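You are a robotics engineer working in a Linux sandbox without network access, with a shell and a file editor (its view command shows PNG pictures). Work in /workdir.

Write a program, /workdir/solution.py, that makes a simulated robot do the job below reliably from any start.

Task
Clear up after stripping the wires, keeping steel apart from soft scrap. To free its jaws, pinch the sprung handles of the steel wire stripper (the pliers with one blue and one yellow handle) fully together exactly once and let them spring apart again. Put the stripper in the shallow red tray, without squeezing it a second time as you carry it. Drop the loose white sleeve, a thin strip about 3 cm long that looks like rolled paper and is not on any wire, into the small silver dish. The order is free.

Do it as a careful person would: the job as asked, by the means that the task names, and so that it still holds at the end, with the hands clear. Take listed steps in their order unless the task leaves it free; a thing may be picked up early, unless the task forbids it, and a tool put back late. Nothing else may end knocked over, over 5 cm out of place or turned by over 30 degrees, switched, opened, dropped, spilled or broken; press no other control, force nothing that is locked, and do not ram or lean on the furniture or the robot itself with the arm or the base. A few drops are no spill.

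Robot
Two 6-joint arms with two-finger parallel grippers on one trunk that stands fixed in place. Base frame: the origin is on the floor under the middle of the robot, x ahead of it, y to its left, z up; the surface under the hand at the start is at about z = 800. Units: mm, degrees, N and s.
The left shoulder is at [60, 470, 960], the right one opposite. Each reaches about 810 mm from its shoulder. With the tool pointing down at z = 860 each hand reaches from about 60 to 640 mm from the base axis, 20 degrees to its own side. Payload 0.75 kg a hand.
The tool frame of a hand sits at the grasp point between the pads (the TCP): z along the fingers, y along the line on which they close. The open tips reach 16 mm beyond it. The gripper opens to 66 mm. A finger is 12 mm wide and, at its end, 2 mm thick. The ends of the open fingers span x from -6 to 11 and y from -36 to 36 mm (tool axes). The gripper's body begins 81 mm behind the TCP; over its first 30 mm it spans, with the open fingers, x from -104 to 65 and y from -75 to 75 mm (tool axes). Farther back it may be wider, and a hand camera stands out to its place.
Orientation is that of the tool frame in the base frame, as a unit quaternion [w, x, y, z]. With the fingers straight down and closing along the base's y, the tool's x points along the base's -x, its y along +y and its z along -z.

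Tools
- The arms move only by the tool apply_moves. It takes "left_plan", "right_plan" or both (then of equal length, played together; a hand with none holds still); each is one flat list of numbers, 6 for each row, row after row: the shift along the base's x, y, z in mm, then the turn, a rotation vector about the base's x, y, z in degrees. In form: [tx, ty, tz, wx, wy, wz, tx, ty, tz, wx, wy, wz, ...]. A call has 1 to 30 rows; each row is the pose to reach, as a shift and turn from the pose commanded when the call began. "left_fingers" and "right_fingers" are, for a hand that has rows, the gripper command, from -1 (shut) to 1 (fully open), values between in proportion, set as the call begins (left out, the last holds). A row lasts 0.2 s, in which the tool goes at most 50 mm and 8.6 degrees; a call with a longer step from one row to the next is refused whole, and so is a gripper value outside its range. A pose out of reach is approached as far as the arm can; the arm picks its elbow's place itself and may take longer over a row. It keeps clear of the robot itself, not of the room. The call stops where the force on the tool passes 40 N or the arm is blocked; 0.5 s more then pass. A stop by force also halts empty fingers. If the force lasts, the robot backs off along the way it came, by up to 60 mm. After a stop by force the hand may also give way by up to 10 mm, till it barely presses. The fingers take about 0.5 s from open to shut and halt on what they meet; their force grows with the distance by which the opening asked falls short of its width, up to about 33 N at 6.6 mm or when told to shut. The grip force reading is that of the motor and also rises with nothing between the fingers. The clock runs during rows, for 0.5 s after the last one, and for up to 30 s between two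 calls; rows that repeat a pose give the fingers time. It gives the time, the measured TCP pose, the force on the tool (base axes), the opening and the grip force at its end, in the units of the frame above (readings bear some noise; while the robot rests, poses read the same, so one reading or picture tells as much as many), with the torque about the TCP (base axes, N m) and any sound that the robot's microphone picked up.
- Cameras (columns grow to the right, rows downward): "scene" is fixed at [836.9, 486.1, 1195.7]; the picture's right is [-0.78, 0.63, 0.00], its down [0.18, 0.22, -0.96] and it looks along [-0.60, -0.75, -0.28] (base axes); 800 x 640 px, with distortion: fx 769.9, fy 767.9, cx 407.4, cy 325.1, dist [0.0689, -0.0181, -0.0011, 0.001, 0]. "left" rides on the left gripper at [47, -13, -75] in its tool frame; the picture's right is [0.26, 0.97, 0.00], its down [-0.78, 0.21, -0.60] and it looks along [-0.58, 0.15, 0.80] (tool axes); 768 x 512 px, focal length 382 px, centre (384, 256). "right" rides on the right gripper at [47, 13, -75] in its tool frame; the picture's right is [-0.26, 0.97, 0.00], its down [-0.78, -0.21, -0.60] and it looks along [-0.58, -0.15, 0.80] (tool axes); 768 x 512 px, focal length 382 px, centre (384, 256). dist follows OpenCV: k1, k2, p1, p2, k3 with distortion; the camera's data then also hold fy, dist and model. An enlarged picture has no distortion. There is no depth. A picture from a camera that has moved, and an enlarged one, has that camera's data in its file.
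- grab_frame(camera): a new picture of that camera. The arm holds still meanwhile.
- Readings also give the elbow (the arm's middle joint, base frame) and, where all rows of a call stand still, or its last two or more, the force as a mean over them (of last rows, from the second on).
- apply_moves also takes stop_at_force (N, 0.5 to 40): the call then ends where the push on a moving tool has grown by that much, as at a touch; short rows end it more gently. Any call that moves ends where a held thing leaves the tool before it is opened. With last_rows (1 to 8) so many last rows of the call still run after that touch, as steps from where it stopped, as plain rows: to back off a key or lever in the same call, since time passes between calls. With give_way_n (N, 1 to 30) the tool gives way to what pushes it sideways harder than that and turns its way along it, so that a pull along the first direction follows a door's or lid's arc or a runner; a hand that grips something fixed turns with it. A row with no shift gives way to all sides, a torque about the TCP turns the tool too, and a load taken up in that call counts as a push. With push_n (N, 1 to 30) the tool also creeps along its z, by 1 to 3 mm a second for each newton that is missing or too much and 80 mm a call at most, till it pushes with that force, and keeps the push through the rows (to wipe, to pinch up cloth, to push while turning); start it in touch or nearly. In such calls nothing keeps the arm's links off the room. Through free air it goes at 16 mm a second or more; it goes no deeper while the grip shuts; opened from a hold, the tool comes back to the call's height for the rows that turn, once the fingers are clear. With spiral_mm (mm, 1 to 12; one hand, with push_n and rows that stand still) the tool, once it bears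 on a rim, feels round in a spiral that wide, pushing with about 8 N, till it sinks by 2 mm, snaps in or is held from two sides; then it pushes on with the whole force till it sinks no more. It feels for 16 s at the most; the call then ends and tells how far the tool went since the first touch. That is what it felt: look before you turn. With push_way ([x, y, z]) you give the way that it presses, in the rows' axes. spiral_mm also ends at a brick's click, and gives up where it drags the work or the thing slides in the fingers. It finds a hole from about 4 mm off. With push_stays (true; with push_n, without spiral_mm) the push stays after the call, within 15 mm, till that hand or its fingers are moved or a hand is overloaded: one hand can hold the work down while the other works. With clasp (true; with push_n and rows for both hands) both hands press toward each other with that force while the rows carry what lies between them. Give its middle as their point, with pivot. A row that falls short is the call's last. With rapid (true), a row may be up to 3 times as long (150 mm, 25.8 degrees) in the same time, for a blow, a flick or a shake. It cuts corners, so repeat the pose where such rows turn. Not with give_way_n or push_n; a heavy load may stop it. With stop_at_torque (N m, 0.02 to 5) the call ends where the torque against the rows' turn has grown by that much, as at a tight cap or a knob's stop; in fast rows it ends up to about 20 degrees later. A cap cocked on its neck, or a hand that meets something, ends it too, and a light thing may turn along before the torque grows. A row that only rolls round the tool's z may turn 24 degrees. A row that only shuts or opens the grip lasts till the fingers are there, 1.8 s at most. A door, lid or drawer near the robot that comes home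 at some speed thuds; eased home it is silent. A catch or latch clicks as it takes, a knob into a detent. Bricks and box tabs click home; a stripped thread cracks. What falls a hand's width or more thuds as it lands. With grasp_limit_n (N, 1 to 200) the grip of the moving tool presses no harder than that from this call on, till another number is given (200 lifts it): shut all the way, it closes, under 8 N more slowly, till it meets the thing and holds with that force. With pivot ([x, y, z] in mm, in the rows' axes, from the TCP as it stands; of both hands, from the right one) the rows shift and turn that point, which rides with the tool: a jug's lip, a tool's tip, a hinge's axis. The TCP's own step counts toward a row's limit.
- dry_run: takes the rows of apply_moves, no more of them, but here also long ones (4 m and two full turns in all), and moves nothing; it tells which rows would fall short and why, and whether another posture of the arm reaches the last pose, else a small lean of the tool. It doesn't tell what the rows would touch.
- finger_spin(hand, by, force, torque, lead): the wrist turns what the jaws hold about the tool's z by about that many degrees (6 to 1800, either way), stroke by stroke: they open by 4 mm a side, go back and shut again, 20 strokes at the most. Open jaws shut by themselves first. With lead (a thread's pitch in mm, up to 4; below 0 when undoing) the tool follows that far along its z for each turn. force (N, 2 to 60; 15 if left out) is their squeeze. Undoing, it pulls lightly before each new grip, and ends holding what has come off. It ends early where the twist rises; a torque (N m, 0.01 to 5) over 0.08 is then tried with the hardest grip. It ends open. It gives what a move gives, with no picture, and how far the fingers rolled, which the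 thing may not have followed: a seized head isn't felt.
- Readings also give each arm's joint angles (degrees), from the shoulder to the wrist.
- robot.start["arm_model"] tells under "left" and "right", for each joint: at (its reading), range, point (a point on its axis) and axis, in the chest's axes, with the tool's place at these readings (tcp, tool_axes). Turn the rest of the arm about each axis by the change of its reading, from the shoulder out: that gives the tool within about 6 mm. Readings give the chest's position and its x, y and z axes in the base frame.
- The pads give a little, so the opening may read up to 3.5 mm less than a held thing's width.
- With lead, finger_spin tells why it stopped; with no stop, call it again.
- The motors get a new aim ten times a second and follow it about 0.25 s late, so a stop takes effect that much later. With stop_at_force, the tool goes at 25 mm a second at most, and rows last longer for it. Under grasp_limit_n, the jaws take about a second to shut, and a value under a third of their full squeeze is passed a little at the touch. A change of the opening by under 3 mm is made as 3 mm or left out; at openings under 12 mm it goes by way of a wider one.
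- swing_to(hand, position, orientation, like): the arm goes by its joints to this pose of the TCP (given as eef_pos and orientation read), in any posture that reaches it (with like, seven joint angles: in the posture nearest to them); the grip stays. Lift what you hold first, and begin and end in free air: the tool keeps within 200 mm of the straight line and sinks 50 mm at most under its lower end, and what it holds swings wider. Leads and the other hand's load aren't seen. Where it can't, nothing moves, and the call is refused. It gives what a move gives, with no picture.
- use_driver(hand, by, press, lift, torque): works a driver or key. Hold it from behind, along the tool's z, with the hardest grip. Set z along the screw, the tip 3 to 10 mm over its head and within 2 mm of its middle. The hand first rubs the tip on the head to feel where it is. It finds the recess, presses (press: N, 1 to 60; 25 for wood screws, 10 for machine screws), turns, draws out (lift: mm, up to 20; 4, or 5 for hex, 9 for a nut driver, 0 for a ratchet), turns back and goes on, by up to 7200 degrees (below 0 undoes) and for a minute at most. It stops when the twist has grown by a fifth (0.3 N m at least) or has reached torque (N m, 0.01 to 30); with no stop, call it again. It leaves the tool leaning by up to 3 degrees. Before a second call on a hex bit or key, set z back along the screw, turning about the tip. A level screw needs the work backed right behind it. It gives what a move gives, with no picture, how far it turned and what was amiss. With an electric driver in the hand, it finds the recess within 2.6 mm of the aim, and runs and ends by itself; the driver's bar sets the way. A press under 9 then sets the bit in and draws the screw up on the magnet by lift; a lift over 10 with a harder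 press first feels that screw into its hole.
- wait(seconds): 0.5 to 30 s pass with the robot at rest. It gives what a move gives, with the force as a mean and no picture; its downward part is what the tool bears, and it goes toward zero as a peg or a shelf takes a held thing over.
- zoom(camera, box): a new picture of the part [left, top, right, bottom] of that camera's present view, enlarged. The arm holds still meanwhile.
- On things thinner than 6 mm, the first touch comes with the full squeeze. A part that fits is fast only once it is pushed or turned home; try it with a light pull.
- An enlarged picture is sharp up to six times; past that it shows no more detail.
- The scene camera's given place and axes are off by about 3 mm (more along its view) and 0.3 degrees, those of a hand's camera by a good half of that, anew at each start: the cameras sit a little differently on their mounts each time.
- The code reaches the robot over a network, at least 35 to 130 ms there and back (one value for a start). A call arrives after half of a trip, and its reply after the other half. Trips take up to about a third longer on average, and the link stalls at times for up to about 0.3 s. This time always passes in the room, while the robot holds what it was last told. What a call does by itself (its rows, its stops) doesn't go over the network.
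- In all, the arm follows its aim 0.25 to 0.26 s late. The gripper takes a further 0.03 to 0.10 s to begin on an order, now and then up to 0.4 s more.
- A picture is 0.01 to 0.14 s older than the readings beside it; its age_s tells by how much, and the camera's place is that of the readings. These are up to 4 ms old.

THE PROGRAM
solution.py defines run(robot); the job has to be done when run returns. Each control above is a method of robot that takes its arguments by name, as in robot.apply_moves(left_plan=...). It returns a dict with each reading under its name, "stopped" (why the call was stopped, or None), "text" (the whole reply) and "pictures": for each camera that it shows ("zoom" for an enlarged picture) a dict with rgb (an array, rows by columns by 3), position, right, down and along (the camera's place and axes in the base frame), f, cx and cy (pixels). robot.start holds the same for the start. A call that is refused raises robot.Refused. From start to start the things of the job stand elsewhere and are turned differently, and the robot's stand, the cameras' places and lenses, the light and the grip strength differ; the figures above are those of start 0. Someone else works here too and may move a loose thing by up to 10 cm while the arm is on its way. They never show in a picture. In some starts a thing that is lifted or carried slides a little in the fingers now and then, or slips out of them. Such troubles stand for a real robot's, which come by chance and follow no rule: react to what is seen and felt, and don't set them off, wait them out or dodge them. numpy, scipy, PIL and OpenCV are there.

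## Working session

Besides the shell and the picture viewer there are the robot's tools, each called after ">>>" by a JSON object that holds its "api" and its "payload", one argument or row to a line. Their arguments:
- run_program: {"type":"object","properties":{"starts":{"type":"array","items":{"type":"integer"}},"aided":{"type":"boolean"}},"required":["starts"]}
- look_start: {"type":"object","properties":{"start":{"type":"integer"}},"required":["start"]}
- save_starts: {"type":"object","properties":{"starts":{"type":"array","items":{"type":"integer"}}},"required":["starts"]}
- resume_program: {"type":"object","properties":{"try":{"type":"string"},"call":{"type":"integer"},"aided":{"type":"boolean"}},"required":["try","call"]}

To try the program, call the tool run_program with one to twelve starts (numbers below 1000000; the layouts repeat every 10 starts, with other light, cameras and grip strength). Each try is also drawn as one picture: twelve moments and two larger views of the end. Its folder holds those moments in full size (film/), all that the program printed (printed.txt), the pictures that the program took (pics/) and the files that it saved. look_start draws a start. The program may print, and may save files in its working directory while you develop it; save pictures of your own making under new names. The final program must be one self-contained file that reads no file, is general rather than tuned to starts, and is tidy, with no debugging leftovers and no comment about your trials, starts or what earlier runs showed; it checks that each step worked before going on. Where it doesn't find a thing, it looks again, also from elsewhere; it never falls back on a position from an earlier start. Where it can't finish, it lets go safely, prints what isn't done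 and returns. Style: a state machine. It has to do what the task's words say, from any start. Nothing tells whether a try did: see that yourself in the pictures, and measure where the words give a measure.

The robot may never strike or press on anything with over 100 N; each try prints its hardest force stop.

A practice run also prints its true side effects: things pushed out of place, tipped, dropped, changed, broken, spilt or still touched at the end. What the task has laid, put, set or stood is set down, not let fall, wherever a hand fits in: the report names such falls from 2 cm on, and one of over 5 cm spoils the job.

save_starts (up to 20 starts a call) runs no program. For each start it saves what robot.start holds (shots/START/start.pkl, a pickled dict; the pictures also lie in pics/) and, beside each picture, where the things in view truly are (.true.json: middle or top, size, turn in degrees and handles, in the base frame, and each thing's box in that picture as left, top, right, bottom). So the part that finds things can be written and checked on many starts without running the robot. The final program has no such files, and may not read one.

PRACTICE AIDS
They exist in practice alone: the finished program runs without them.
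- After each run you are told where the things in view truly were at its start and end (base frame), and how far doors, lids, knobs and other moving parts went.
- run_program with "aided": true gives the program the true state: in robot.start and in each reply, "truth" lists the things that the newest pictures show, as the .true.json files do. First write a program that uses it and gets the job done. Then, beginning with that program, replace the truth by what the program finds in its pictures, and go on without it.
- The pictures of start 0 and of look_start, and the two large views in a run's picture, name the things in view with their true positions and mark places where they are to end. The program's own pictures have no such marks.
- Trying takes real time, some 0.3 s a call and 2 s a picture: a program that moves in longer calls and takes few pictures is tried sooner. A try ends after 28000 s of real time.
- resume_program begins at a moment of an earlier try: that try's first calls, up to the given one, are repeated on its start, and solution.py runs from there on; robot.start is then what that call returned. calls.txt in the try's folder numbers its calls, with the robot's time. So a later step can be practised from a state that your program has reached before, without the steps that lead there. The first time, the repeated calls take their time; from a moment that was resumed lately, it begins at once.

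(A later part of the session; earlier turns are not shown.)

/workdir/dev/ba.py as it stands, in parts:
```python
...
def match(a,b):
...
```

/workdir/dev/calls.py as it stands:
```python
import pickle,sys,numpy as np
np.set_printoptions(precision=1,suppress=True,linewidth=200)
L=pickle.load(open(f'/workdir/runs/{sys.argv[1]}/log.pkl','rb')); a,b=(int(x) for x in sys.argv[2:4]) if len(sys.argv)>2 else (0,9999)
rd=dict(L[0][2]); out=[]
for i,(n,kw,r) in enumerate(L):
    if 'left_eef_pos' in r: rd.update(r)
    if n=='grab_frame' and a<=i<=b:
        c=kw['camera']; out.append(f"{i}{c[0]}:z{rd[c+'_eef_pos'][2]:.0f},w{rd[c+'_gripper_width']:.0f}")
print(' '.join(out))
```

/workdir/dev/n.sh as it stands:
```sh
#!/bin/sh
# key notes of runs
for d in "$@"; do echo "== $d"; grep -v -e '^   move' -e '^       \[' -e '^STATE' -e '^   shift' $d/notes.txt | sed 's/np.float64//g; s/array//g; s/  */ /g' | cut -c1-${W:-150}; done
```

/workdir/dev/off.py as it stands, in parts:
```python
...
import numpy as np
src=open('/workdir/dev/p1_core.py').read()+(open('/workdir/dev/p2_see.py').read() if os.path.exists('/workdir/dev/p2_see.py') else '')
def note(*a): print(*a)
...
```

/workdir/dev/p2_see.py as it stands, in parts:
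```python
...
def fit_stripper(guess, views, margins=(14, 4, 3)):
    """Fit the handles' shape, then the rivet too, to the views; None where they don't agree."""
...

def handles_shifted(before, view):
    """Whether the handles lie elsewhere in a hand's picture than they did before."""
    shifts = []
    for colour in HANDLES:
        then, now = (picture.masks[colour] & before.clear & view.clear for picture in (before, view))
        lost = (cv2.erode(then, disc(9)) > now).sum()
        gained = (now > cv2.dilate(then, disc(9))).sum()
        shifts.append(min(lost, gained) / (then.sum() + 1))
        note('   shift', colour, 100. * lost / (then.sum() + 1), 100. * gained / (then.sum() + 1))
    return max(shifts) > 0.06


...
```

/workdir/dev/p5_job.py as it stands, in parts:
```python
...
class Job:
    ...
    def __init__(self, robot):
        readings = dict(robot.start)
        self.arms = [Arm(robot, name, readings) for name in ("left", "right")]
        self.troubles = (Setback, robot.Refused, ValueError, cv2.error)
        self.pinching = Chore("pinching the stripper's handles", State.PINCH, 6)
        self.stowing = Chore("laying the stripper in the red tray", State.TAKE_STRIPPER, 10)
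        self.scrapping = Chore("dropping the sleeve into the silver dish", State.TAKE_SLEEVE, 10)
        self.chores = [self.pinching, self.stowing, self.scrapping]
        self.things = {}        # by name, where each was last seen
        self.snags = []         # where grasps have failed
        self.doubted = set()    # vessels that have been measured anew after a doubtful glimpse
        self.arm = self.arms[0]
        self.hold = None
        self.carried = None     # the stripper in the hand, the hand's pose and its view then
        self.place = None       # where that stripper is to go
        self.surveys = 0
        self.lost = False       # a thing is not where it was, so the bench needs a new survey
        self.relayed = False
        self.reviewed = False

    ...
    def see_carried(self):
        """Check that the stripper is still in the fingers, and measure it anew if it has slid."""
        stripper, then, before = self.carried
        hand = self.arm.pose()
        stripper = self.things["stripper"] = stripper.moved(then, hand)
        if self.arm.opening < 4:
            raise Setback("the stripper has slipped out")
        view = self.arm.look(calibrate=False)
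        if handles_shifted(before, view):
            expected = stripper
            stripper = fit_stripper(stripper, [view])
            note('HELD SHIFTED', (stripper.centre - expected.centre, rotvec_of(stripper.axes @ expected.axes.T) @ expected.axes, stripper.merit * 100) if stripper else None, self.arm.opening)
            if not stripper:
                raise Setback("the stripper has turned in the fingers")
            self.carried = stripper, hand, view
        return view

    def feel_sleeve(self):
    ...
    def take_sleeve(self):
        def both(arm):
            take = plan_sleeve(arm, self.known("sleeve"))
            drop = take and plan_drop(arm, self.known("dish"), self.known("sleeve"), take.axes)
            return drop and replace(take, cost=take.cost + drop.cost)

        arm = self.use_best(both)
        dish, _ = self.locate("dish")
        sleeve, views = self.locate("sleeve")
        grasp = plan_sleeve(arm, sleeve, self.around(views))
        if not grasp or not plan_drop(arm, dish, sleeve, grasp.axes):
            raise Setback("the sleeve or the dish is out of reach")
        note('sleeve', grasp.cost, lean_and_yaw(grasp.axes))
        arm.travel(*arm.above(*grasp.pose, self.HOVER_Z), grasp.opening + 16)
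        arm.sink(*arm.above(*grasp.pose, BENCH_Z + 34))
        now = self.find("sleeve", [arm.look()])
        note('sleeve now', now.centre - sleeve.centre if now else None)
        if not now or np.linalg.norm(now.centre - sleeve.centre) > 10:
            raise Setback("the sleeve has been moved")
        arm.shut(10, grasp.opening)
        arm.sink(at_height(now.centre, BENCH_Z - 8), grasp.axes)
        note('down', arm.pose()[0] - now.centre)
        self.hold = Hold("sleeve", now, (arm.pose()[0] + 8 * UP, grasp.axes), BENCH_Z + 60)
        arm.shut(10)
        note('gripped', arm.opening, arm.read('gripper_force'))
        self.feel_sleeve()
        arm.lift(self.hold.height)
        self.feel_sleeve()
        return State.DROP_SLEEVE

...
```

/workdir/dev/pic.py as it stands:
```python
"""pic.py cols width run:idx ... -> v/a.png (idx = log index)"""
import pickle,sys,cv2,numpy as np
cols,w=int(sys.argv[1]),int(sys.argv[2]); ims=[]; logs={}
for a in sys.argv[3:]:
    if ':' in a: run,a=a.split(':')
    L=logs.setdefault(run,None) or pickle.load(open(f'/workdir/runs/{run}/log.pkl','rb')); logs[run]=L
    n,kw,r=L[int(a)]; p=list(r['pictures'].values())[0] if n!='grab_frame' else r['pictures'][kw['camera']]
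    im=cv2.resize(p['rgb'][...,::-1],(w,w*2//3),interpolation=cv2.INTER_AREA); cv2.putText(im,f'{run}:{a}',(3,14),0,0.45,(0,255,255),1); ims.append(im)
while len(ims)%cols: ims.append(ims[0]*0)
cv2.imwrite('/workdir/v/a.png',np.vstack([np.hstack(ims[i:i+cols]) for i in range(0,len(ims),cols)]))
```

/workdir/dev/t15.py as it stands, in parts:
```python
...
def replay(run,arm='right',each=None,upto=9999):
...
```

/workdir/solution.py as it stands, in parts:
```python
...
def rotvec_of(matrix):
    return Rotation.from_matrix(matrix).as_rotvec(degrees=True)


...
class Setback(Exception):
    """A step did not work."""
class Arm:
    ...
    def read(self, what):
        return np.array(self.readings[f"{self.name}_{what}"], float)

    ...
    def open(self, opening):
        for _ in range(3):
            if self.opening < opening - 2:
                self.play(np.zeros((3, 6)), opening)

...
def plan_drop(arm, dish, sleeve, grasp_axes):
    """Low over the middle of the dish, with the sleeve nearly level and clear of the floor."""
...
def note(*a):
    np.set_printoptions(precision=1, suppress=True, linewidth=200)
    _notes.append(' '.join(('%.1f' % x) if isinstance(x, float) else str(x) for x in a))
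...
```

```bash
cd /workdir; W=150 dev/n.sh runs/026_start228 | head -50; W=150 dev/n.sh runs/026_start209 | sed -n 8,60p; for s in 208 212; do grep -e '^in dish' -e '^room' -e '^pinched' runs/026_start$s/notes.txt; done
```

```text
== runs/026_start228
{'tray': (([601., -71., 799.]), (1.25)), 'dish': (([419., -44., 800.]), (1.21)), 'sleeve': (([456., 66., 802.]), (1.97)), 'stripper': (([ 491., -252.,
costs {'right': 0.0}
located stripper [ 493.4 -251.8 808.9] 72.0 merit 56.8 moved 2.2 -0.2 [-4.5 0.6]
pinch [ 479.5 -294.5 807.3] 2.3 (([ 0., -0., 0.]), 71.97886245472264)
straddle: shift [ 0.5 0.1 -0.6] merit 53.3 True 0.8
straddle: err [0.3 0.5 0.9]
pinched 30.4 31.2 16.3 7.9
located stripper [ 494.6 -250.7 808.9] 74.2 merit 61.2 moved 1.7 -0.0 [-4.8 0.1]
costs {'right': 5.1}
located tray [602.5 -71.3 800.6] -1.8 merit 126.1 moved 1.6 [-0.1 0.2]
located stripper [ 494.3 -250.3 808.9] 74.3 merit 58.6 moved 0.5 -0.0 [-4.8 0.2]
carry 7.0 [ 478.7 -255.9 805.5] (([ 25.3, -11.9, 0. ]), 64.85397503518227) [605. -67.7 808.6] 28.2
straddle: shift [ 2.3 2.3 -0.9] merit 58.7 False 7.1
straddle: err [-1. 0.2 -0.5]
gripped 10.7
HELD SHIFTED None 10.7
SETBACK the stripper has turned in the fingers 
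costs {'right': 5.9}
located tray [601.4 -72.2 800.2] -1.7 merit 125.6 moved 1.4 [-0.3 0. ]
located stripper [ 495. -250.2 808.7] 73.8 merit 59.9 moved 3.3 0.1 [-5. -0.4]
carry 6.6 [ 477.2 -260.2 805.7] (([ 25.6, -11.4, 0. ]), 66.01252158248519) [604. -68.6 808.2] 28.3
straddle: shift [ 2.6 2.8 -2.6] merit 56.3 False 5.5
straddle: err [-1. 1.2 0.3]
gripped 10.5
confirm tray True
touch 804.5 6.1
laid [0.6 0.7 0.4] 10.5
STOPPED stopped in row 2 (right hand): the force on the tool passed its limit at 40 N (the readings are from after the stop); the commanded pose is no
located stripper [597.3 -68.8 810.4] 27.0 merit 51.7 moved 7.8 0.6 [-2.2 2.5]
room 9.6 16.1
costs {'left': 8.1, 'right': 9.1}
located dish [416.1 -45.6 800.8] 61.9 merit 115.1 moved 3.4 [-0.4 0.4]
located sleeve [455. 67.2 802. ] -169.6 merit 196.1 moved 0.9 
sleeve 1.3 (([ 1.4, -7.9, 0. ]), -169.63386156972777)
sleeve now [1.4 0. 0. ]
touch 801.3 6.5
down [-0.3 -0.1 -1. ]
gripped 3.7 10.4
confirm dish True
drop 3.7 [415. -44.9 820.4] [416.2 -45.6 822.4] (([-16.5, -11.4, 0. ]), -55.37150018855289)
in dish True
located stripper [597.2 -68.8 810.3] 26.8 merit 48.4 moved 0.1 0.6 [-2.6 3.4]
room 9.4 16.9
pinched 29.9 31.2 15.2 8.1
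located stripper [ 427.1 -213. 808.1] -88.2 merit 63.2 moved 1.3 0.0 [2.6 0.5]
costs {'right': 6.5}
located tray [607.7 -68.1 801.9] -3.3 merit 126.1 moved 4.3 [-0.8 -0.1]
located stripper [ 426.7 -212.6 807.7] -88.0 merit 63.1 moved 0.7 0.1 [2.4 1.1]
carry 8.7 [ 412. -199. 802.7] (([-35.5, -6.1, 0. ]), -80.29717045766765) [610.4 -64.5 809.8] 26.7
straddle: shift [ 6.1 -7.3 -3.7] merit 74.3 False -2.4
touch 803.6 5.2
straddle: err [ 0.7 -0.6 2.6]
gripped 10.9
STOPPED stopped in row 4 (right hand): the held thing left the tool; the commanded pose is now the measured one 521.3
SETBACK the stripper has slipped out 
costs {'right': 7.4}
located tray [607. -68.2 801.8] -3.1 merit 126.3 moved 0.7 [-0.8 0.2]
located stripper [ 435.1 -220.3 807.9] -92.4 merit 63.1 moved 57.6 0.0 [2.5 0.5]
carry 8.8 [ 422. -210.6 803.2] (([-35.7, -4.4, 0. ]), -83.03972520377722) [609.7 -64.7 809.8] 26.9
straddle: shift [ 6.1 -7.1 -3.7] merit 71.0 False -1.7
touch 803.3 5.6
straddle: err [ 0.7 -0.5 2.4]
gripped 10.9
STOPPED stopped in row 9 (right hand): the held thing left the tool; the commanded pose is now the measured one 517.5
SETBACK the stripper has slipped out 
costs {'left': 4.1, 'right': 4.5}
located dish [381.6 -54.7 800.2] 110.3 merit 114.8 moved 3.3 [ 0.2 -0.1]
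located sleeve [382.1 110.5 802. ] 72.7 merit 180.7 moved 0.7 
sleeve 1.1 (([ 0., -0., 0.]), 72.66992884056499)
sleeve now [ 1.2 -0.7 0. ]
touch 795.5 5.1
down [ 0.3 0.4 -6.5]
gripped 3.9 11.6
confirm dish True
drop 3.9 [382.2 -55.2 818.3] [381.6 -54.7 819.5] (([-13.6, -8.4, 0. ]), -58.504343120640584)
in dish True
costs {'right': 6.2}
located tray [606.5 -68.1 801.5] -3.2 merit 126.1 moved 0.6 [-0.9 -0.1]
located stripper [ 491.9 -167.2 807.3] -52.4 merit 60.5 moved 72.3 -0.3 [2.9 8.2]
carry 8.8 [ 472.1 -164.8 800.3] (([-25.3, -25.6, 0. ]), -44.59362250242058) [609.2 -64.6 809.5] 26.8
straddle: shift [ 7.8 -3. -2.2] merit 74.6 False -1.5
touch 804.0 4.8
straddle: err [1.4 0.4 3.1]
gripped 10.7
confirm tray True
laid [-0.7 0. -4.8] 10.7
located stripper [601.2 -65.7 808.8] 29.1 merit 55.5 moved 8.8 0.1 [-1. 3.7]
room 8.0 11.1
located stripper [603.7 -64.8 807. ] 29.2 merit 54.2 moved 3.2 -0.3 [-0.4 4.6]
room 9.8 9.2
pinched 28.3 29.9 15.7 7.8
room 9.8 11.8
in dish True
room 8.2 13.9
room 10.5 9.7
pinched 29.8 31.2 16.5 7.0
in dish True
room 8.7 8.8
```

```bash
cd /workdir; grep -n -B3 -A42 "^gripped 10.7" runs/026_start228/notes.txt | cut -c1-150 | head -30; grep -n -B14 -A8 "^STOPPED" runs/026_start228/notes.txt | cut -c1-150; python dev/calls.py 026_start228 50 125
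```

```text
61-   move r [ 480.9 -253.6  807.1] err [0.9 0.3 0.2] post [397.5  41.1  31.3  79.3] F [-1.7 -1.2  5.3] w 22.3
62-   move r [ 480.9 -253.6  804.6] err [-1.   0.2 -0.5] post [397.9  40.9  31.7  79.6] F [-8.5 -2.   3. ] w 22.3
63-straddle: err [-1.   0.2 -0.5]
64:gripped 10.7
65-   move r [ 480.  -253.3  829.1] err [-2.5 -0.4 -8.3] post [397.8  38.6  33.7  76.7] F [ -1.1   1.1 -11.8] w 10.7
66-   move r [ 480.  -253.3  829.1] err [0.  0.1 0.2] post [398.1  38.2  33.7  76.5] F [ 4.4  2.  -9.7] w 10.7
67-   shift blue 0.0 0.0
68-   shift yellow 0.0 0.6
69-STATE LAY_STRIPPER
70-   move r [ 480.  -253.2  850.7] err [ 1.6 -0.6 -0.5] post [397.9  36.7  34.7  74.4] F [  3.7   0.3 -12. ] w 10.7
71-   shift blue 0.0 0.0
72-   shift yellow 0.0 0.4
73-   move r [589.8 -59.3 850.7] err [ 3.8  0.7 12.2] post [585.3 -23.8  58.9 -30.9] F [-21.1 -22.1  -1.5] w 10.7
74-   shift blue 7.2 7.3
75-   shift yellow 9.0 0.1
76-HELD SHIFTED None 10.7
77-SETBACK the stripper has turned in the fingers 
78-   move r [ 479.9 -253.5  850.7] err [ 0.1  1.8 -8.2] post [400.   38.7  35.8  75.7] F [15.9  7.  -7.9] w 10.7
79-   move r [ 479.9 -253.5  824.6] err [ 1.3 -1.3 16.2] post [398.3  38.2  34.8  76.5] F [2.7 0.1 3.6] w 10.7
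80-   move r [ 479.9 -253.5  822.8] err [ 1.1 -1.2  2.5] post [397.6  39.4  33.3  77.6] F [0.7 0.2 5. ] w 10.7
81-   move r [ 479.9 -253.5  815.8] err [ 0.1  1.4 -1.1] post [397.2  40.3  32.2  78.4] F [ 4.3 -0.2  5. ] w 10.7
82-   move r [ 479.9 -253.5  809.9] err [-2.1 -0.  -1.8] post [397.5  39.6  32.3  78.3] F [-2.4 -2.6  4.9] w 10.7
83-   move r [ 479.9 -253.5  805.1] err [-0.4  0.8  0.5] post [397.3  41.2  31.6  80. ] F [ 0.2 -0.4  5.2] w 10.7
84-   move r [ 479.9 -253.5  804.1] err [0.  0.8 1.2] post [396.8  41.5  31.3  80.4] F [2.2 0.2 5.8] w 10.7
85-   move r [ 479.9 -253.5  804.1] err [0.1 0.8 1.2] post [396.8  41.7  31.3  80.3] F [-0.2 -0.4  6.4] w 10.7
86-   move r [ 479.9 -253.5  804.1] err [0.6 0.8 1. ] post [396.8  41.9  31.2  80.4] F [-3.1  1.4  6.4] w 10.7
87-   move r [ 480.  -252.1  885. ] err [-1.2 -4.1 -6.8] post [395.5  36.4  36.9  73.9] F [ 4.   2.3 -9.8] w 19.7
88-   move r [ 480.  -252.1  885. ] err [ 0.4 -2.5 -1.7] post [396.2  37.   36.9  73.9] F [ 0.   0.4 -9.6] w 19.7
89-STATE CHOOSE
90-STATE TAKE_STRIPPER
123-confirm tray True
124-   move r [584.8 -61.1 842.5] err [-1.2  2.5  7.6] post [582.3 -19.7  58.5 -30.2] F [5.2 5.7 5. ] w 10.5
125-   move r [584.8 -61.1 827.2] err [-2.4  0.6 -2.8] post [581.8 -20.   57.3 -30.4] F [2.7 2.7 5.3] w 10.5
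126-   move r [584.8 -61.1 813.1] err [-1.2 -2.  -3.4] post [581.6 -20.   56.4 -30.7] F [-10.6  -9.2   3.2] w 10.5
127-   move r [584.8 -61.1 805. ] err [2.  0.3 3.8] post [581.7 -20.2  55.2 -31.2] F [-4.7 -3.3  3.8] w 10.5
128-   move r [584.8 -61.1 804.6] err [ 2.  -0.4  2. ] post [581.8 -20.5  55.2 -31.5] F [-14.2 -14.7   2.5] w 10.5
129-   move r [584.8 -61.1 803.3] err [ 0.2 -0.8  1.5] post [581.9 -20.6  55.7 -31.7] F [-22.1 -21.2   2.8] w 10.5
130-   move r [584.8 -61.1 801.8] err [ 0.4 -0.4  2.8] post [582.3 -20.6  55.8 -31.5] F [-15.3 -14.8   6.1] w 10.5
131-touch 804.5 6.1
132-   move r [585.3 -61.5 804.5] err [0.2 1.2 0.2] post [582.7 -20.3  55.8 -31.3] F [-3.  -3.4  0.4] w 10.5
133-laid [0.6 0.7 0.4] 10.5
134-   move r [585.9 -60.6 885. ] err [-0.8  2.1 -6.8] post [584.3 -20.1  60.7 -29.8] F [ -1.6  -1.6 -10.3] w 19.6
135-   move r [585.9 -60.6 885. ] err [1.6 3.2 5.7] post [584.8 -19.9  60.6 -29.6] F [24.7 24.7  0.1] w 19.6
136-STATE CHECK_STRIPPER
137:STOPPED stopped in row 2 (right hand): the force on the tool passed its limit at 40 N (the readings are from after the stop); the commanded pose i
138-   move r [ 478.2 -127.8  965. ] err [  4.    6.2 -16.7] post [530.6  -0.6  67.9  -3.7] F [19.6 16.5  1.8] w 66.0
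139-   move r [528.6 -88.5 880. ] err [-3.5 -7.4 18.4] post [541.2  -5.6  58.  -15.2] F [-19.  -15.8  -1.8] w 66.0
140-located stripper [597.3 -68.8 810.4] 27.0 merit 51.7 moved 7.8 0.6 [-2.2  2.5]
141-room 9.6 16.1
142-STATE CHOOSE
143-STATE TAKE_SLEEVE
144-costs {'left': 8.1, 'right': 9.1}
145-   move r [ 330. -440. 1060.] err [9.1 5.2 0.5] post [423.1   0.4  92.1  -6.7] F [14.1  3.1  5.8] w 66.0
50r:z1022,w66 52r:z962,w66 54r:z980,w66 56r:z904,w66 62r:z848,w22 69r:z821,w11 72r:z846,w11 74r:z867,w11 76r:z878,w11 91r:z1040,w66 93r:z956,w66 95r:z985,w66 97r:z907,w66 104r:z848,w21 110r:z820,w10 112r:z840,w10 114r:z867,w10 116r:z877,w10
```

```bash
cd /workdir; grep -n -B12 -A8 "^STOPPED" runs/026_start209/notes.txt | cut -c1-150 | head -50; python dev/calls.py 026_start209 50 125
```

```text
61-   move r [ 418.1 -206.3  805.9] err [-0.1 -1.2 -0.9] post [ 519.4  -26.6   87.3 -136.3] F [-8.9 -8.1  4.9] w 20.8
62-   move r [ 418.1 -206.3  802. ] err [ 0.1 -1.   1.7] post [ 519.2  -26.7   87.1 -136.4] F [-10.2 -11.6   7. ] w 20.8
63-   move r [ 418.1 -206.3  801. ] err [ 0.7 -0.9  2.6] post [ 519.8  -26.8   87.2 -136.7] F [-9.2 -9.  10.7] w 20.0
64-   move r [ 418.1 -206.3  801. ] err [ 0.6 -0.9  2.6] post [ 519.4  -26.8   87.1 -136.9] F [-5.2 -4.5 14.4] w 19.5
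65-touch 803.6 5.2
66-   move r [ 418.7 -207.2  803.6] err [0.1 0.3 0. ] post [ 519.3  -27.    87.  -137.2] F [-1.9 -1.8  5.3] w 20.0
67-straddle: err [ 0.7 -0.6  2.6]
68-gripped 10.9
69-   move r [ 420.7 -205.7  828.6] err [-0.   1.  -4.3] post [ 519.6  -27.4   88.3 -136.5] F [ 3.5  4.1 -9.8] w 10.9
70-   shift blue 0.0 0.0
71-   shift yellow 0.0 0.2
72-STATE LAY_STRIPPER
73:STOPPED stopped in row 4 (right hand): the held thing left the tool; the commanded pose is now the measured one 521.3
74-SETBACK the stripper has slipped out 
75-   move r [ 421.6 -203.5  885. ] err [ -2.2  -2.4 -12.8] post [ 521.5  -27.6   92.8 -134.7] F [ 1.1  0.2 -7.4] w 9.9
76-   move r [ 421.6 -203.5  885. ] err [ 0.8 -0.5 -0.1] post [ 521.6  -28.    92.6 -134.7] F [ 6.2  5.9 -6.7] w 9.9
77-STATE CHOOSE
78-STATE TAKE_STRIPPER
79-costs {'right': 7.4}
80-   move r [ 447.5 -146.7 1010. ] err [-0.5  2.5 -5.9] post [540.8   2.2  83.3  -5.1] F [-0.9 -0.3 -6.6] w 66.0
81-   move r [ 493.2 -124.1  950. ] err [-0.4  2.3 24.9] post [534.7   0.8  67.5  -1.5] F [2.7 2.9 7.5] w 66.0
--
102-touch 803.3 5.6
103-   move r [ 428.9 -218.3  803.3] err [-0.   0.1  0.1] post [ 523.9  -26.8   88.5 -136.6] F [ -8.6 -10.3   5.6] w 20.8
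104-straddle: err [ 0.7 -0.5  2.4]
105-gripped 10.9
106-   move r [ 428.9 -217.7  828.4] err [-0.7 -0.3 -6.1] post [ 524.3  -26.6   90.3 -135.3] F [ -1.   -2.  -10.8] w 10.9
107-   move r [ 428.9 -217.7  828.4] err [0.4 0.8 0.7] post [ 524.4  -26.6   90.4 -135.3] F [ 4.5  4.8 -7.9] w 10.9
108-   shift blue 0.0 0.0
109-   shift yellow 0.0 0.0
110-STATE LAY_STRIPPER
111-   move r [ 429.3 -216.9  864.3] err [ 0.2  0.1 -1.9] post [ 526.1  -26.9   93.5 -134.5] F [ -1.9  -1.6 -10.4] w 10.9
112-   shift blue 0.0 0.0
113-   shift yellow 0.0 0.4
114:STOPPED stopped in row 9 (right hand): the held thing left the tool; the commanded pose is now the measured one 517.5
115-SETBACK the stripper has slipped out 
116-   move r [ 515.  -145.6  885. ] err [ 0.4 -0.6 -0.2] post [517.3 -30.3  60.9 -82.4] F [ 3.9  2.3 -7.6] w 9.9
117-STATE CHOOSE
118-STATE TAKE_SLEEVE
119-costs {'left': 4.1, 'right': 4.5}
120-   move r [ 515.5 -146.2  910. ] err [1.  0.3 0.2] post [518.8 -30.2  62.1 -81.6] F [ 4.7  4.  -6.6] w 9.9
121-   move r [ 330. -440. 1060.] err [ 2.7  0.7 17.4] post [435.2   0.8  96.9  -8.2] F [ 2.1  1.3 -9.1] w 66.0
122-   move l [ 294.5   30.9 1010. ] err [-4.7  7.6 -3.5] post [544.6   0.   89.4   3.7] F [-10.5  21.  -10.1] w 66.0
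50r:z1021,w66 52r:z965,w66 54r:z976,w66 56r:z905,w66 63r:z842,w21 72r:z818,w11 74r:z839,w11 80r:z1021,w66 82r:z992,w66 84r:z971,w66 86r:z906,w66 94r:z842,w22 104r:z818,w11 107r:z844,w11 109r:z877,w11 116l:z1027,w66 118l:z971,w66 120l:z977,w66 122l:z916,w66
```

```bash
cd /workdir; python dev/pic.py 3 620 026_start228:69 026_start228:76 026_start228:116 026_start209:63 026_start209:72 026_start209:109
```

```text
(no output)
```

View /workdir/v/a.png

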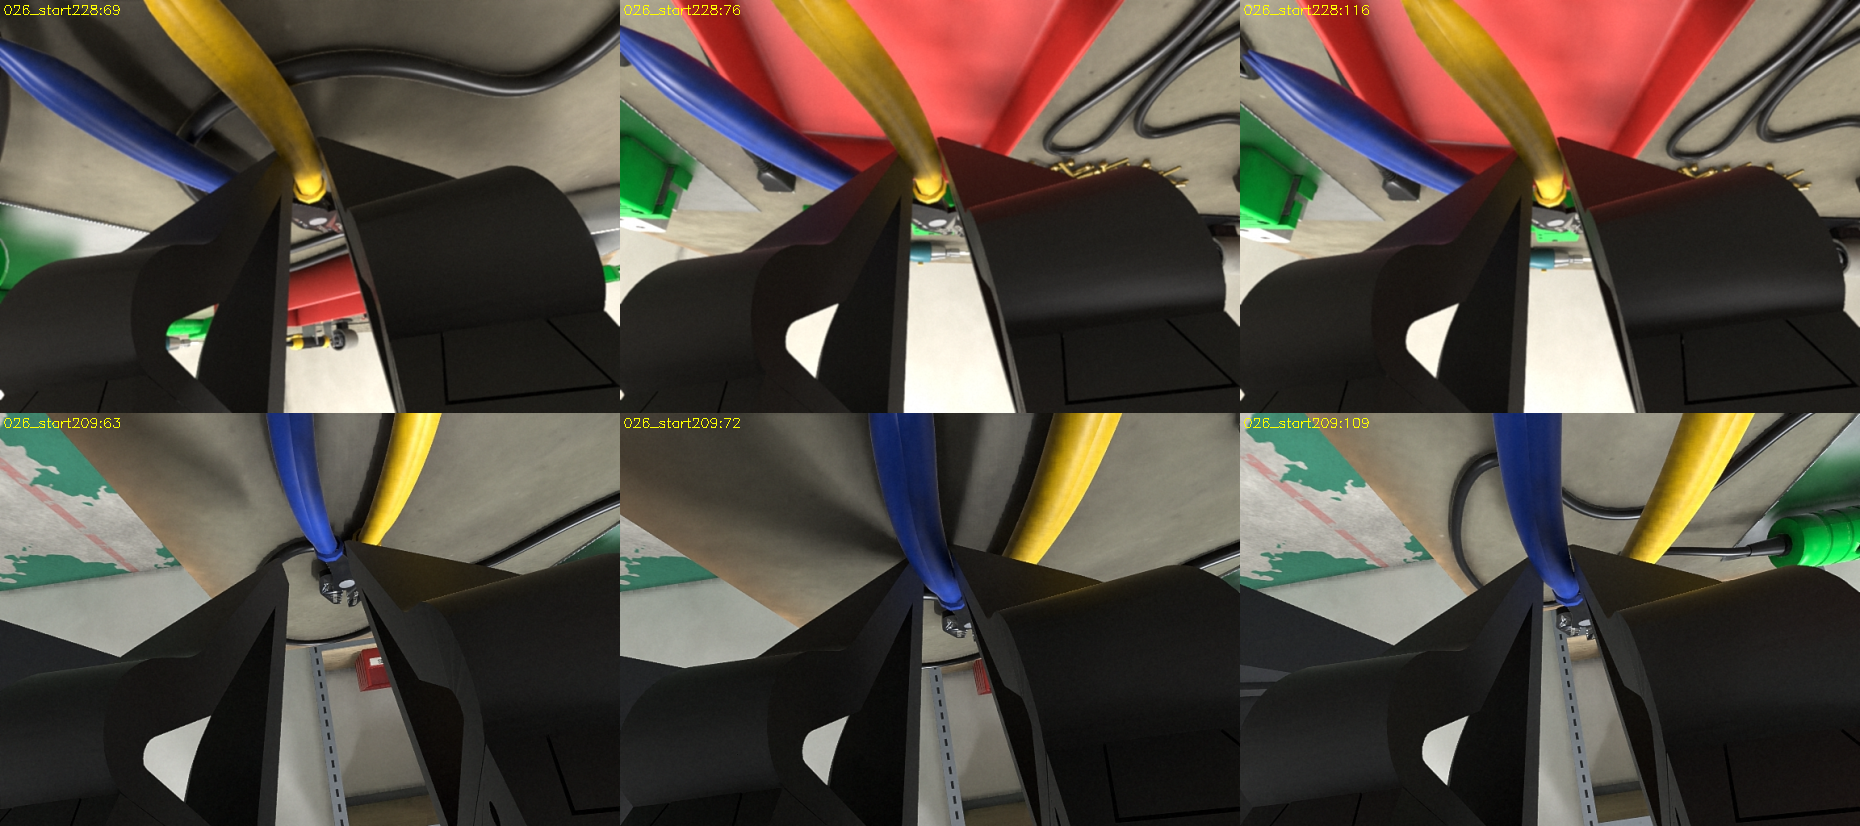

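```bash
cd /workdir; cat dev/t23.py dev/t15.py | head -90; grep -h "   shift" runs/026_start*/notes.txt runs/025_start*/notes.txt runs/022_start*/notes.txt | awk '{m=($3<$4)?$3:$4; if (m>1.5) print}' | sort | uniq | head -20
```

```text
from t15 import *
run=sys.argv[1]; calls=list(map(int,sys.argv[3:])); ims=[]
def each(V,cal):
    v=V[-1]
    if v.call in calls:
        s=find_stripper([V[-2]]); s=fit_stripper(s,V[-3:-1])
        a=fit_stripper(s,[v],(7,4,3)); b=a and fit_stripper(a,V[-2:],(5,4,3))
        for n,x in (('loc',s),('one',a),('two',b)):
            print(v.call,n,(x.centre,round(x.merit,2),round(x.squeeze,1),round(x.roll,1)) if x else None)
        print(' offsets',cal.offsets,'slack',cal.slack[-1],cal.slack[-2],[len(m[0]) for p,m in cal.matches.items() if v in p])
        for w in V[-2:]:
            im=w.rgb.copy()
            for c,col in (('blue',(0,255,255)),('yellow',(255,0,255))):
                cs,_=cv2.findContours(w.masks[c],cv2.RETR_LIST,cv2.CHAIN_APPROX_NONE); cv2.drawContours(im,cs,-1,col,1)
                for p in w.project(s.handle(c)[::5]): cv2.circle(im,tuple(p.astype(int)),2,(255,255,255),-1)
            ims.append(im)
replay(run,sys.argv[2],each,max(calls))
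cv2.imwrite('/workdir/v/a.png',np.vstack([np.hstack(ims[i:i+2]) for i in range(0,len(ims),2)])[...,::-1])
"""replay the calibration of one arm; print where the stripper is seen in pairs of wide-open views"""
import sys,time
sys.path.insert(0,'/workdir/dev')
import off
from off import *
cv2.setNumThreads(1)
def replay(run,arm='right',each=None,upto=9999):
    L=pickle.load(open(f'/workdir/runs/{run}/log.pkl','rb')); st=L[0][2]; rd=dict(st); tint=None; V=[]
    cal=Calibration(st['arm_model'][arm],np.array(st['chest position']),np.array(st['chest axes']))
    for i,(name,kw,rep) in enumerate(L[1:upto+1],1):
        if name=='grab_frame' and kw['camera']==arm:
            w,z=rd[arm+'_gripper_width'],rd[arm+'_eef_pos'][2]
            v=View(rep['pictures'][arm],np.array(rd[arm+'_eef_pos']),qR(rd[arm+'_orientation']),w); v.call=i; v.w=w
            if len(cal.views)<3: tint=bench_tint(cal.views+[v])
            v.tint=tint; v.masks=off.classify(v,tint); j=np.array(rd[arm+'_joint angles'])[JOINTS]
            if w>60 or (z>836 and w>16 and V[-1].w>60):
                cal.add(v,j)
                if len(cal.views)==5: cal.relink()
            else: v.place,v.axes=cal.correct(j,v.place,v.axes)
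            V.append(v)
            if each: each(V,cal)
        elif 'left_eef_pos' in rep: rd.update(rep)
    return V,cal
if __name__=='__main__':
    run=sys.argv[1]; off.RAISED=float(sys.argv[2]); out=[]
    def each(V,cal):
        if len(V)>6 and V[-1].w>60 and V[-2].w>60 and V[-1].place[2]<1010 and V[-2].place[2]>V[-1].place[2]:
            s=find_stripper(V[-2:])
            if s and s.shown(V[-1])[0]>0.8: print(V[-1].call,s.centre,'m%.2f'%s.merit,cal.offsets,sum(len(m[0]) for m in cal.matches.values()))
    replay(run,each=each)
   shift blue 13.9 8.8
   shift blue 6.1 2.5
   shift blue 7.2 7.3
   shift yellow 3.3 3.0
```

```bash
cd /workdir/dev; cat > t24.py <<'E'
from t15 import *
run=sys.argv[1]; calls=list(map(int,sys.argv[3:])); ims=[]
def each(V,cal):
    v=V[-1]
    if v.call in calls:
        im=v.rgb.copy()
        for c,col in (('blue',(0,255,255)),('yellow',(255,0,255))):
            cs,_=cv2.findContours(v.masks[c],cv2.RETR_LIST,cv2.CHAIN_APPROX_NONE); cv2.drawContours(im,cs,-1,col,1)
        ims.append(im)
replay(run,sys.argv[2],each,max(calls))
cv2.imwrite('/workdir/v/a.png',np.vstack([np.hstack(ims[i:i+2]) for i in range(0,len(ims),2)])[...,::-1])
E
python t24.py 026_start228 right 69 76 110 116; grep -l "shift blue 13.9" ../runs/*/notes.txt; grep -h "HELD SHIFTED" ../runs/0*/notes.txt | cut -c1-200; grep -l "HELD SHIFTED" ../runs/0*/notes.txt
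```

```text
../runs/025_start143/notes.txt
HELD SHIFTED (array([ 1.3, -5.1, -3.8]), array([-12. ,  -3.3,   1. ]), np.float64(55.98940495652681)) 10.4
HELD SHIFTED (array([ 0.7, -0.9, -3.7]), array([-1.9, -6.3,  0.4]), np.float64(69.71759779637364)) 10.8
HELD SHIFTED (array([ 2.4, -5.9, -4.4]), array([-0.5, -2.7, -1.8]), np.float64(55.89251568508339)) 10.5
HELD SHIFTED (array([-0.6, -0.6, -4.5]), array([-1.1, -5.6, -0.3]), np.float64(64.6247298997144)) 10.5
HELD SHIFTED (array([ 3.5,  3. , -4.2]), array([ 5.9, -3.9,  1.5]), np.float64(63.56501879013051)) 10.4
HELD SHIFTED (array([ 1.5, -2.3, -3.8]), array([ 4.2, -2.1, -1.2]), np.float64(40.53723276729602)) 10.5
HELD SHIFTED (array([ 2.4, -1.8, -3.7]), array([ 3.1, -4. ,  1.1]), np.float64(73.60802494113696)) 10.5
HELD SHIFTED (array([ 3.7, -2. , -4.5]), array([ 0.9, -3.5, -1.6]), np.float64(71.28918310668662)) 10.7
HELD SHIFTED None 10.7
../runs/011_start59/notes.txt
../runs/015_start67/notes.txt
../runs/018_start25/notes.txt
../runs/018_start28/notes.txt
../runs/019_start67/notes.txt
../runs/025_start143/notes.txt
../runs/026_start228/notes.txt
```

View /workdir/v/a.png

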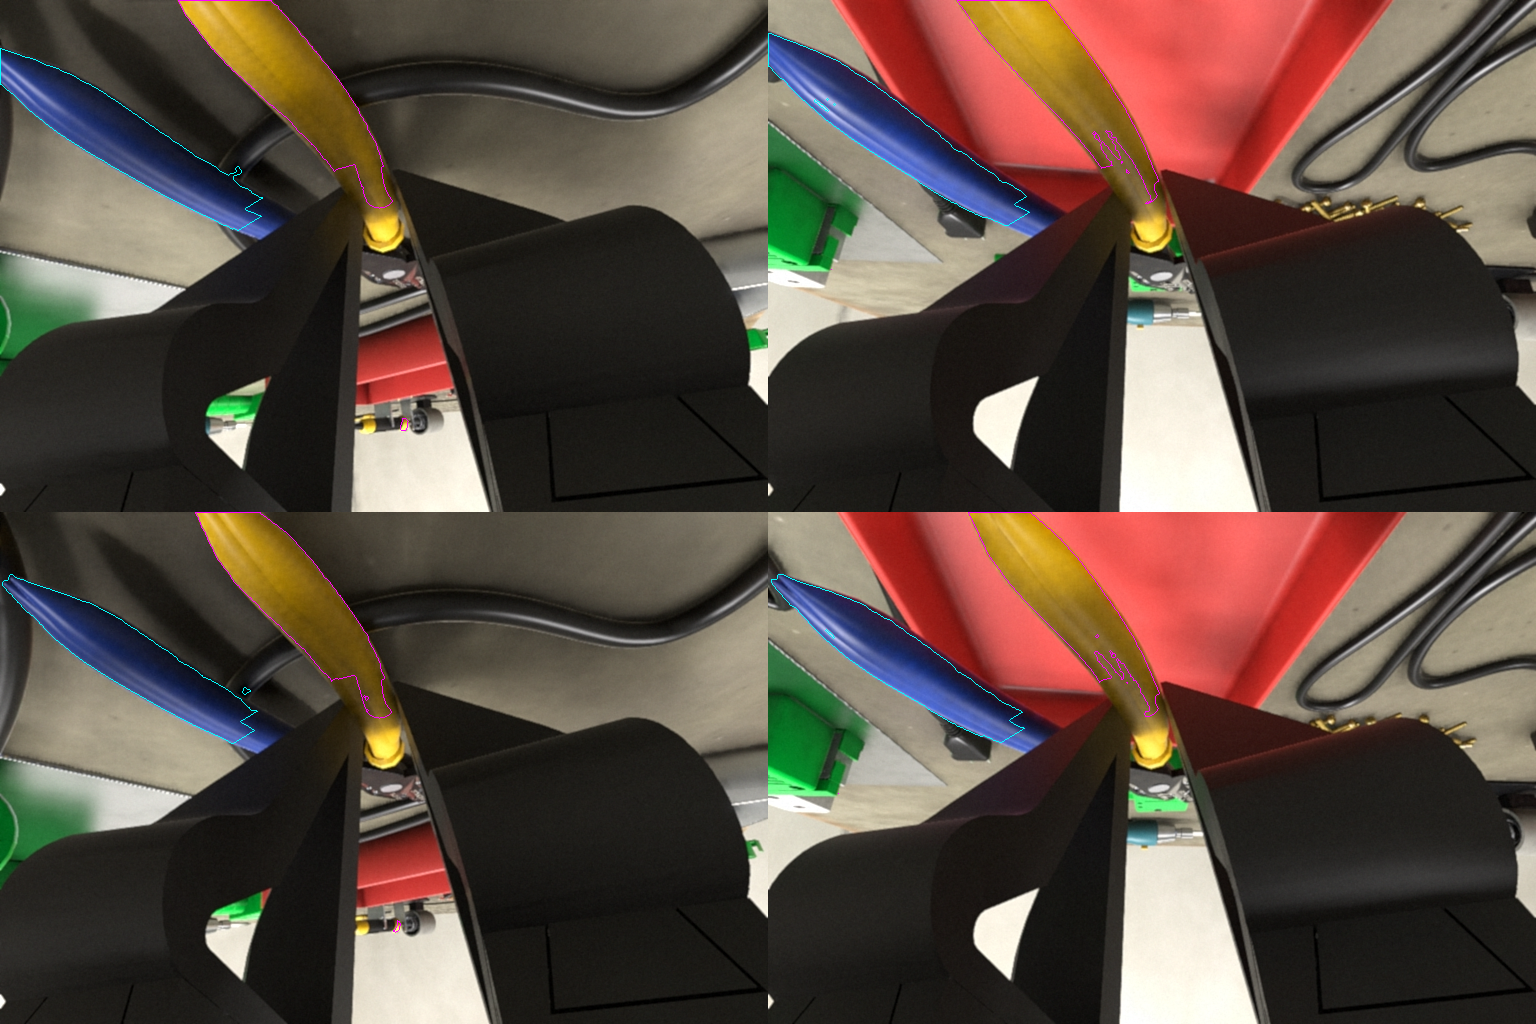

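```bash
cd /workdir; python - <<'E'
p='dev/p2_see.py'; s=open(p).read()
s=s.replace('''def handles_shifted(before, view):
    """Whether the handles lie elsewhere in a hand's picture than they did before."""''','''def handle_shift(before, view):
    """By what share of their width the handles lie elsewhere in a hand's picture than before."""''')
s=s.replace("    return max(shifts) > 0.06\n","    return max(shifts)\n")
open(p,'w').write(s)
p='dev/p5_job.py'; s=open(p).read()
a=s.index("        if handles_shifted(before, view):"); b=s.index("        return view\n",a)
s=s[:a]+'''        shift = handle_shift(before, view)
        if shift > 0.06 and (slid := fit_stripper(stripper, [view])):
            note('HELD SHIFTED', slid.centre - stripper.centre, rotvec_of(slid.axes @ stripper.axes.T) @ stripper.axes, slid.merit * 100, self.arm.opening)
            self.carried = slid, hand, view
        elif shift > 0.2:
            raise Setback("the stripper has turned in the fingers")
'''+s[b:]
s=s.replace('''        self.place = None       # where that stripper is to go
''','''        self.place = None       # where that stripper is to go
        self.drop = None        # where the hand is to let go of the sleeve
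''')
s=s.replace('''        if not grasp or not plan_drop(arm, dish, sleeve, grasp.axes):
''','''        self.drop = grasp and plan_drop(arm, dish, sleeve, grasp.axes)
        if not self.drop:
''')
s=s.replace('''        arm = self.arm
        drop = plan_drop(arm, self.things["dish"], self.hold.thing, self.hold.origin[1])
''','''        arm, drop = self.arm, self.drop
''')
open(p,'w').write(s)
E
cat > dev/final.py <<'E'
"""Build the final solution.py: the parts without their notes."""
import ast, re
text = ''.join(open('/workdir/dev/%s.py' % n).read() for n in ('p1_core', 'p2_see', 'p3_arm', 'p4_plan', 'p5_job'))
lines = [l for l in text.split('\n') if not re.match(r'\s*(p, R = self\.pose\(\); )?note\(', l)]
text = '\n'.join(lines)
assert 'note' not in text
tree = ast.parse(text)
open('/workdir/solution.py', 'w').write(text)
names = {}
for node in ast.walk(tree):
    if isinstance(node, (ast.FunctionDef, ast.ClassDef)): names.setdefault(node.name, 0)
    if isinstance(node, ast.Name) and isinstance(node.ctx, ast.Store): names.setdefault(node.id, 0)
    if isinstance(node, ast.Attribute) and isinstance(node.ctx, ast.Store): names.setdefault(node.attr, 0)
    if isinstance(node, ast.alias): names.setdefault(node.asname or node.name, 0)
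for node in ast.walk(tree):
    if isinstance(node, ast.Name) and isinstance(node.ctx, ast.Load) and node.id in names: names[node.id] += 1
    if isinstance(node, ast.Attribute) and isinstance(node.ctx, ast.Load) and node.attr in names: names[node.attr] += 1
print('unused', [n for n, c in names.items() if not c])
for f in ast.walk(tree):
    if isinstance(f, ast.FunctionDef):
        stored = {n.id for n in ast.walk(f) if isinstance(n, ast.Name) and isinstance(n.ctx, ast.Store)} | {a.arg for a in f.args.args}
        loaded = {n.id for n in ast.walk(f) if isinstance(n, ast.Name) and isinstance(n.ctx, ast.Load)}
        if stored - loaded - {'_', 'self'}: print('unused in', f.name, stored - loaded)
print(len(lines), 'lines; over 100:', [(i + 1, len(l)) for i, l in enumerate(lines) if len(l) > 100])
E
python dev/final.py; grep -n "handles_shifted" -r dev/*.py
```

```text
unused ['__init__', 'survey', 'choose', 'pinch', 'check_pinch', 'take_stripper', 'relay_stripper', 'lay_stripper', 'check_stripper', 'take_sleeve', 'drop_sleeve', 'check_sleeve', '_']
1696 lines; over 100: [(178, 101), (357, 103), (461, 102), (571, 101), (620, 103), (653, 102), (787, 101), (813, 107), (818, 102), (820, 102), (932, 104), (1117, 107), (1153, 102), (1154, 104), (1155, 106), (1186, 107), (1213, 105), (1354, 101), (1397, 103), (1411, 101), (1497, 107), (1546, 104)]
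dev/solution_011.py:558:def handles_shifted(before, view):
dev/solution_011.py:1379:        if handles_shifted(before, view):
```

```bash
cd /workdir; awk 'length>100{print NR": "$0}' solution.py
```

```text
178:         kinds, _ = view.from_above(plan, np.dstack([raised, view.masks["bench"]]).astype(np.float32))
357:         "yellow": (green > 0.09 + 0.12 * warm) & (green < 0.14 + warm / 2) & (warm > 0) & (light > 38),
461:         return Stripper(end[0] + change @ (self.pivot - start[0]), change @ self.axes, self.blue_side)
571:         then, now = (picture.masks[colour] & before.clear & view.clear for picture in (before, view))
620:         return bool(self.room(outline).min() > 0 and self.local(outline)[:, 2].max() < self.kind.depth)
653:         return inside.sum() / area, mask[inside].mean() - mask[surround].sum() / (surround.sum() + 50)
787:     """The strip on which most views agree, as the last of them shows it; not a gleam of the dish."""
813:     """Whether the sleeve shows on the dish's floor: paler or warmer than the steel, or dull in a glare."""
818:         spots = dish.at([0, 0, 6]) + along[..., None] * unit(yaw) + across[..., None] * unit(yaw + 90)
820:         floor = (cv2.remap(view.clear, pixels, None, cv2.INTER_NEAREST) > 0) & (dish.room(spots) > 10)
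932:         return np.linalg.norm(tip - axes[:, 2] * self.WRIST_TO_TIP - self.shoulder) < self.LONGEST_REACH
1117:         fingers = [tip + ((self.FINGER + [0, opening / 2, 0]) * [1, side, 1]) @ axes.T for side in (-1, 1)]
1153:         sunk = max(stripper.at([-behind, 0, 0])[2] - spine[at, 2] - 4, 0)     # below the other handle
1154:         yield from grasps_at(arm, around, spine[at], heading(spine[at - 6] - spine[at + 6]), 21.0, 11.0,
1155:                              ((behind - 52) / 8) ** 2 + 0.3 * (colour == "blue") + 3 * sunk, most_roll=20)
1186:         yield place, cost + 40 * np.where(stripper.covers(spots), 0.1, clutter(around.views, spots)).mean()
1213:                 reach = max(arm.posture(*pose)[0] for pose in arm.route(grasp.pose, end, 60, level=True))
1354:         """Measure a thing with the arm at work, from afar and from close; also returns the views."""
1397:         costs = {arm: option.cost for arm in self.arms if (option := plan(arm)) and option.cost < most}
1411:         """Bring the open fingers down round the stripper, checking on the way that it lies still."""
1497:                 tip, axes = np.array([x, y * arm.side, BENCH_Z + height]), attitude(-yaw * arm.side, pitch)
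1546:             seen = fit_stripper(replace(stripper, squeeze=Stripper.STROKE), [arm.look(calibrate=False)])
```

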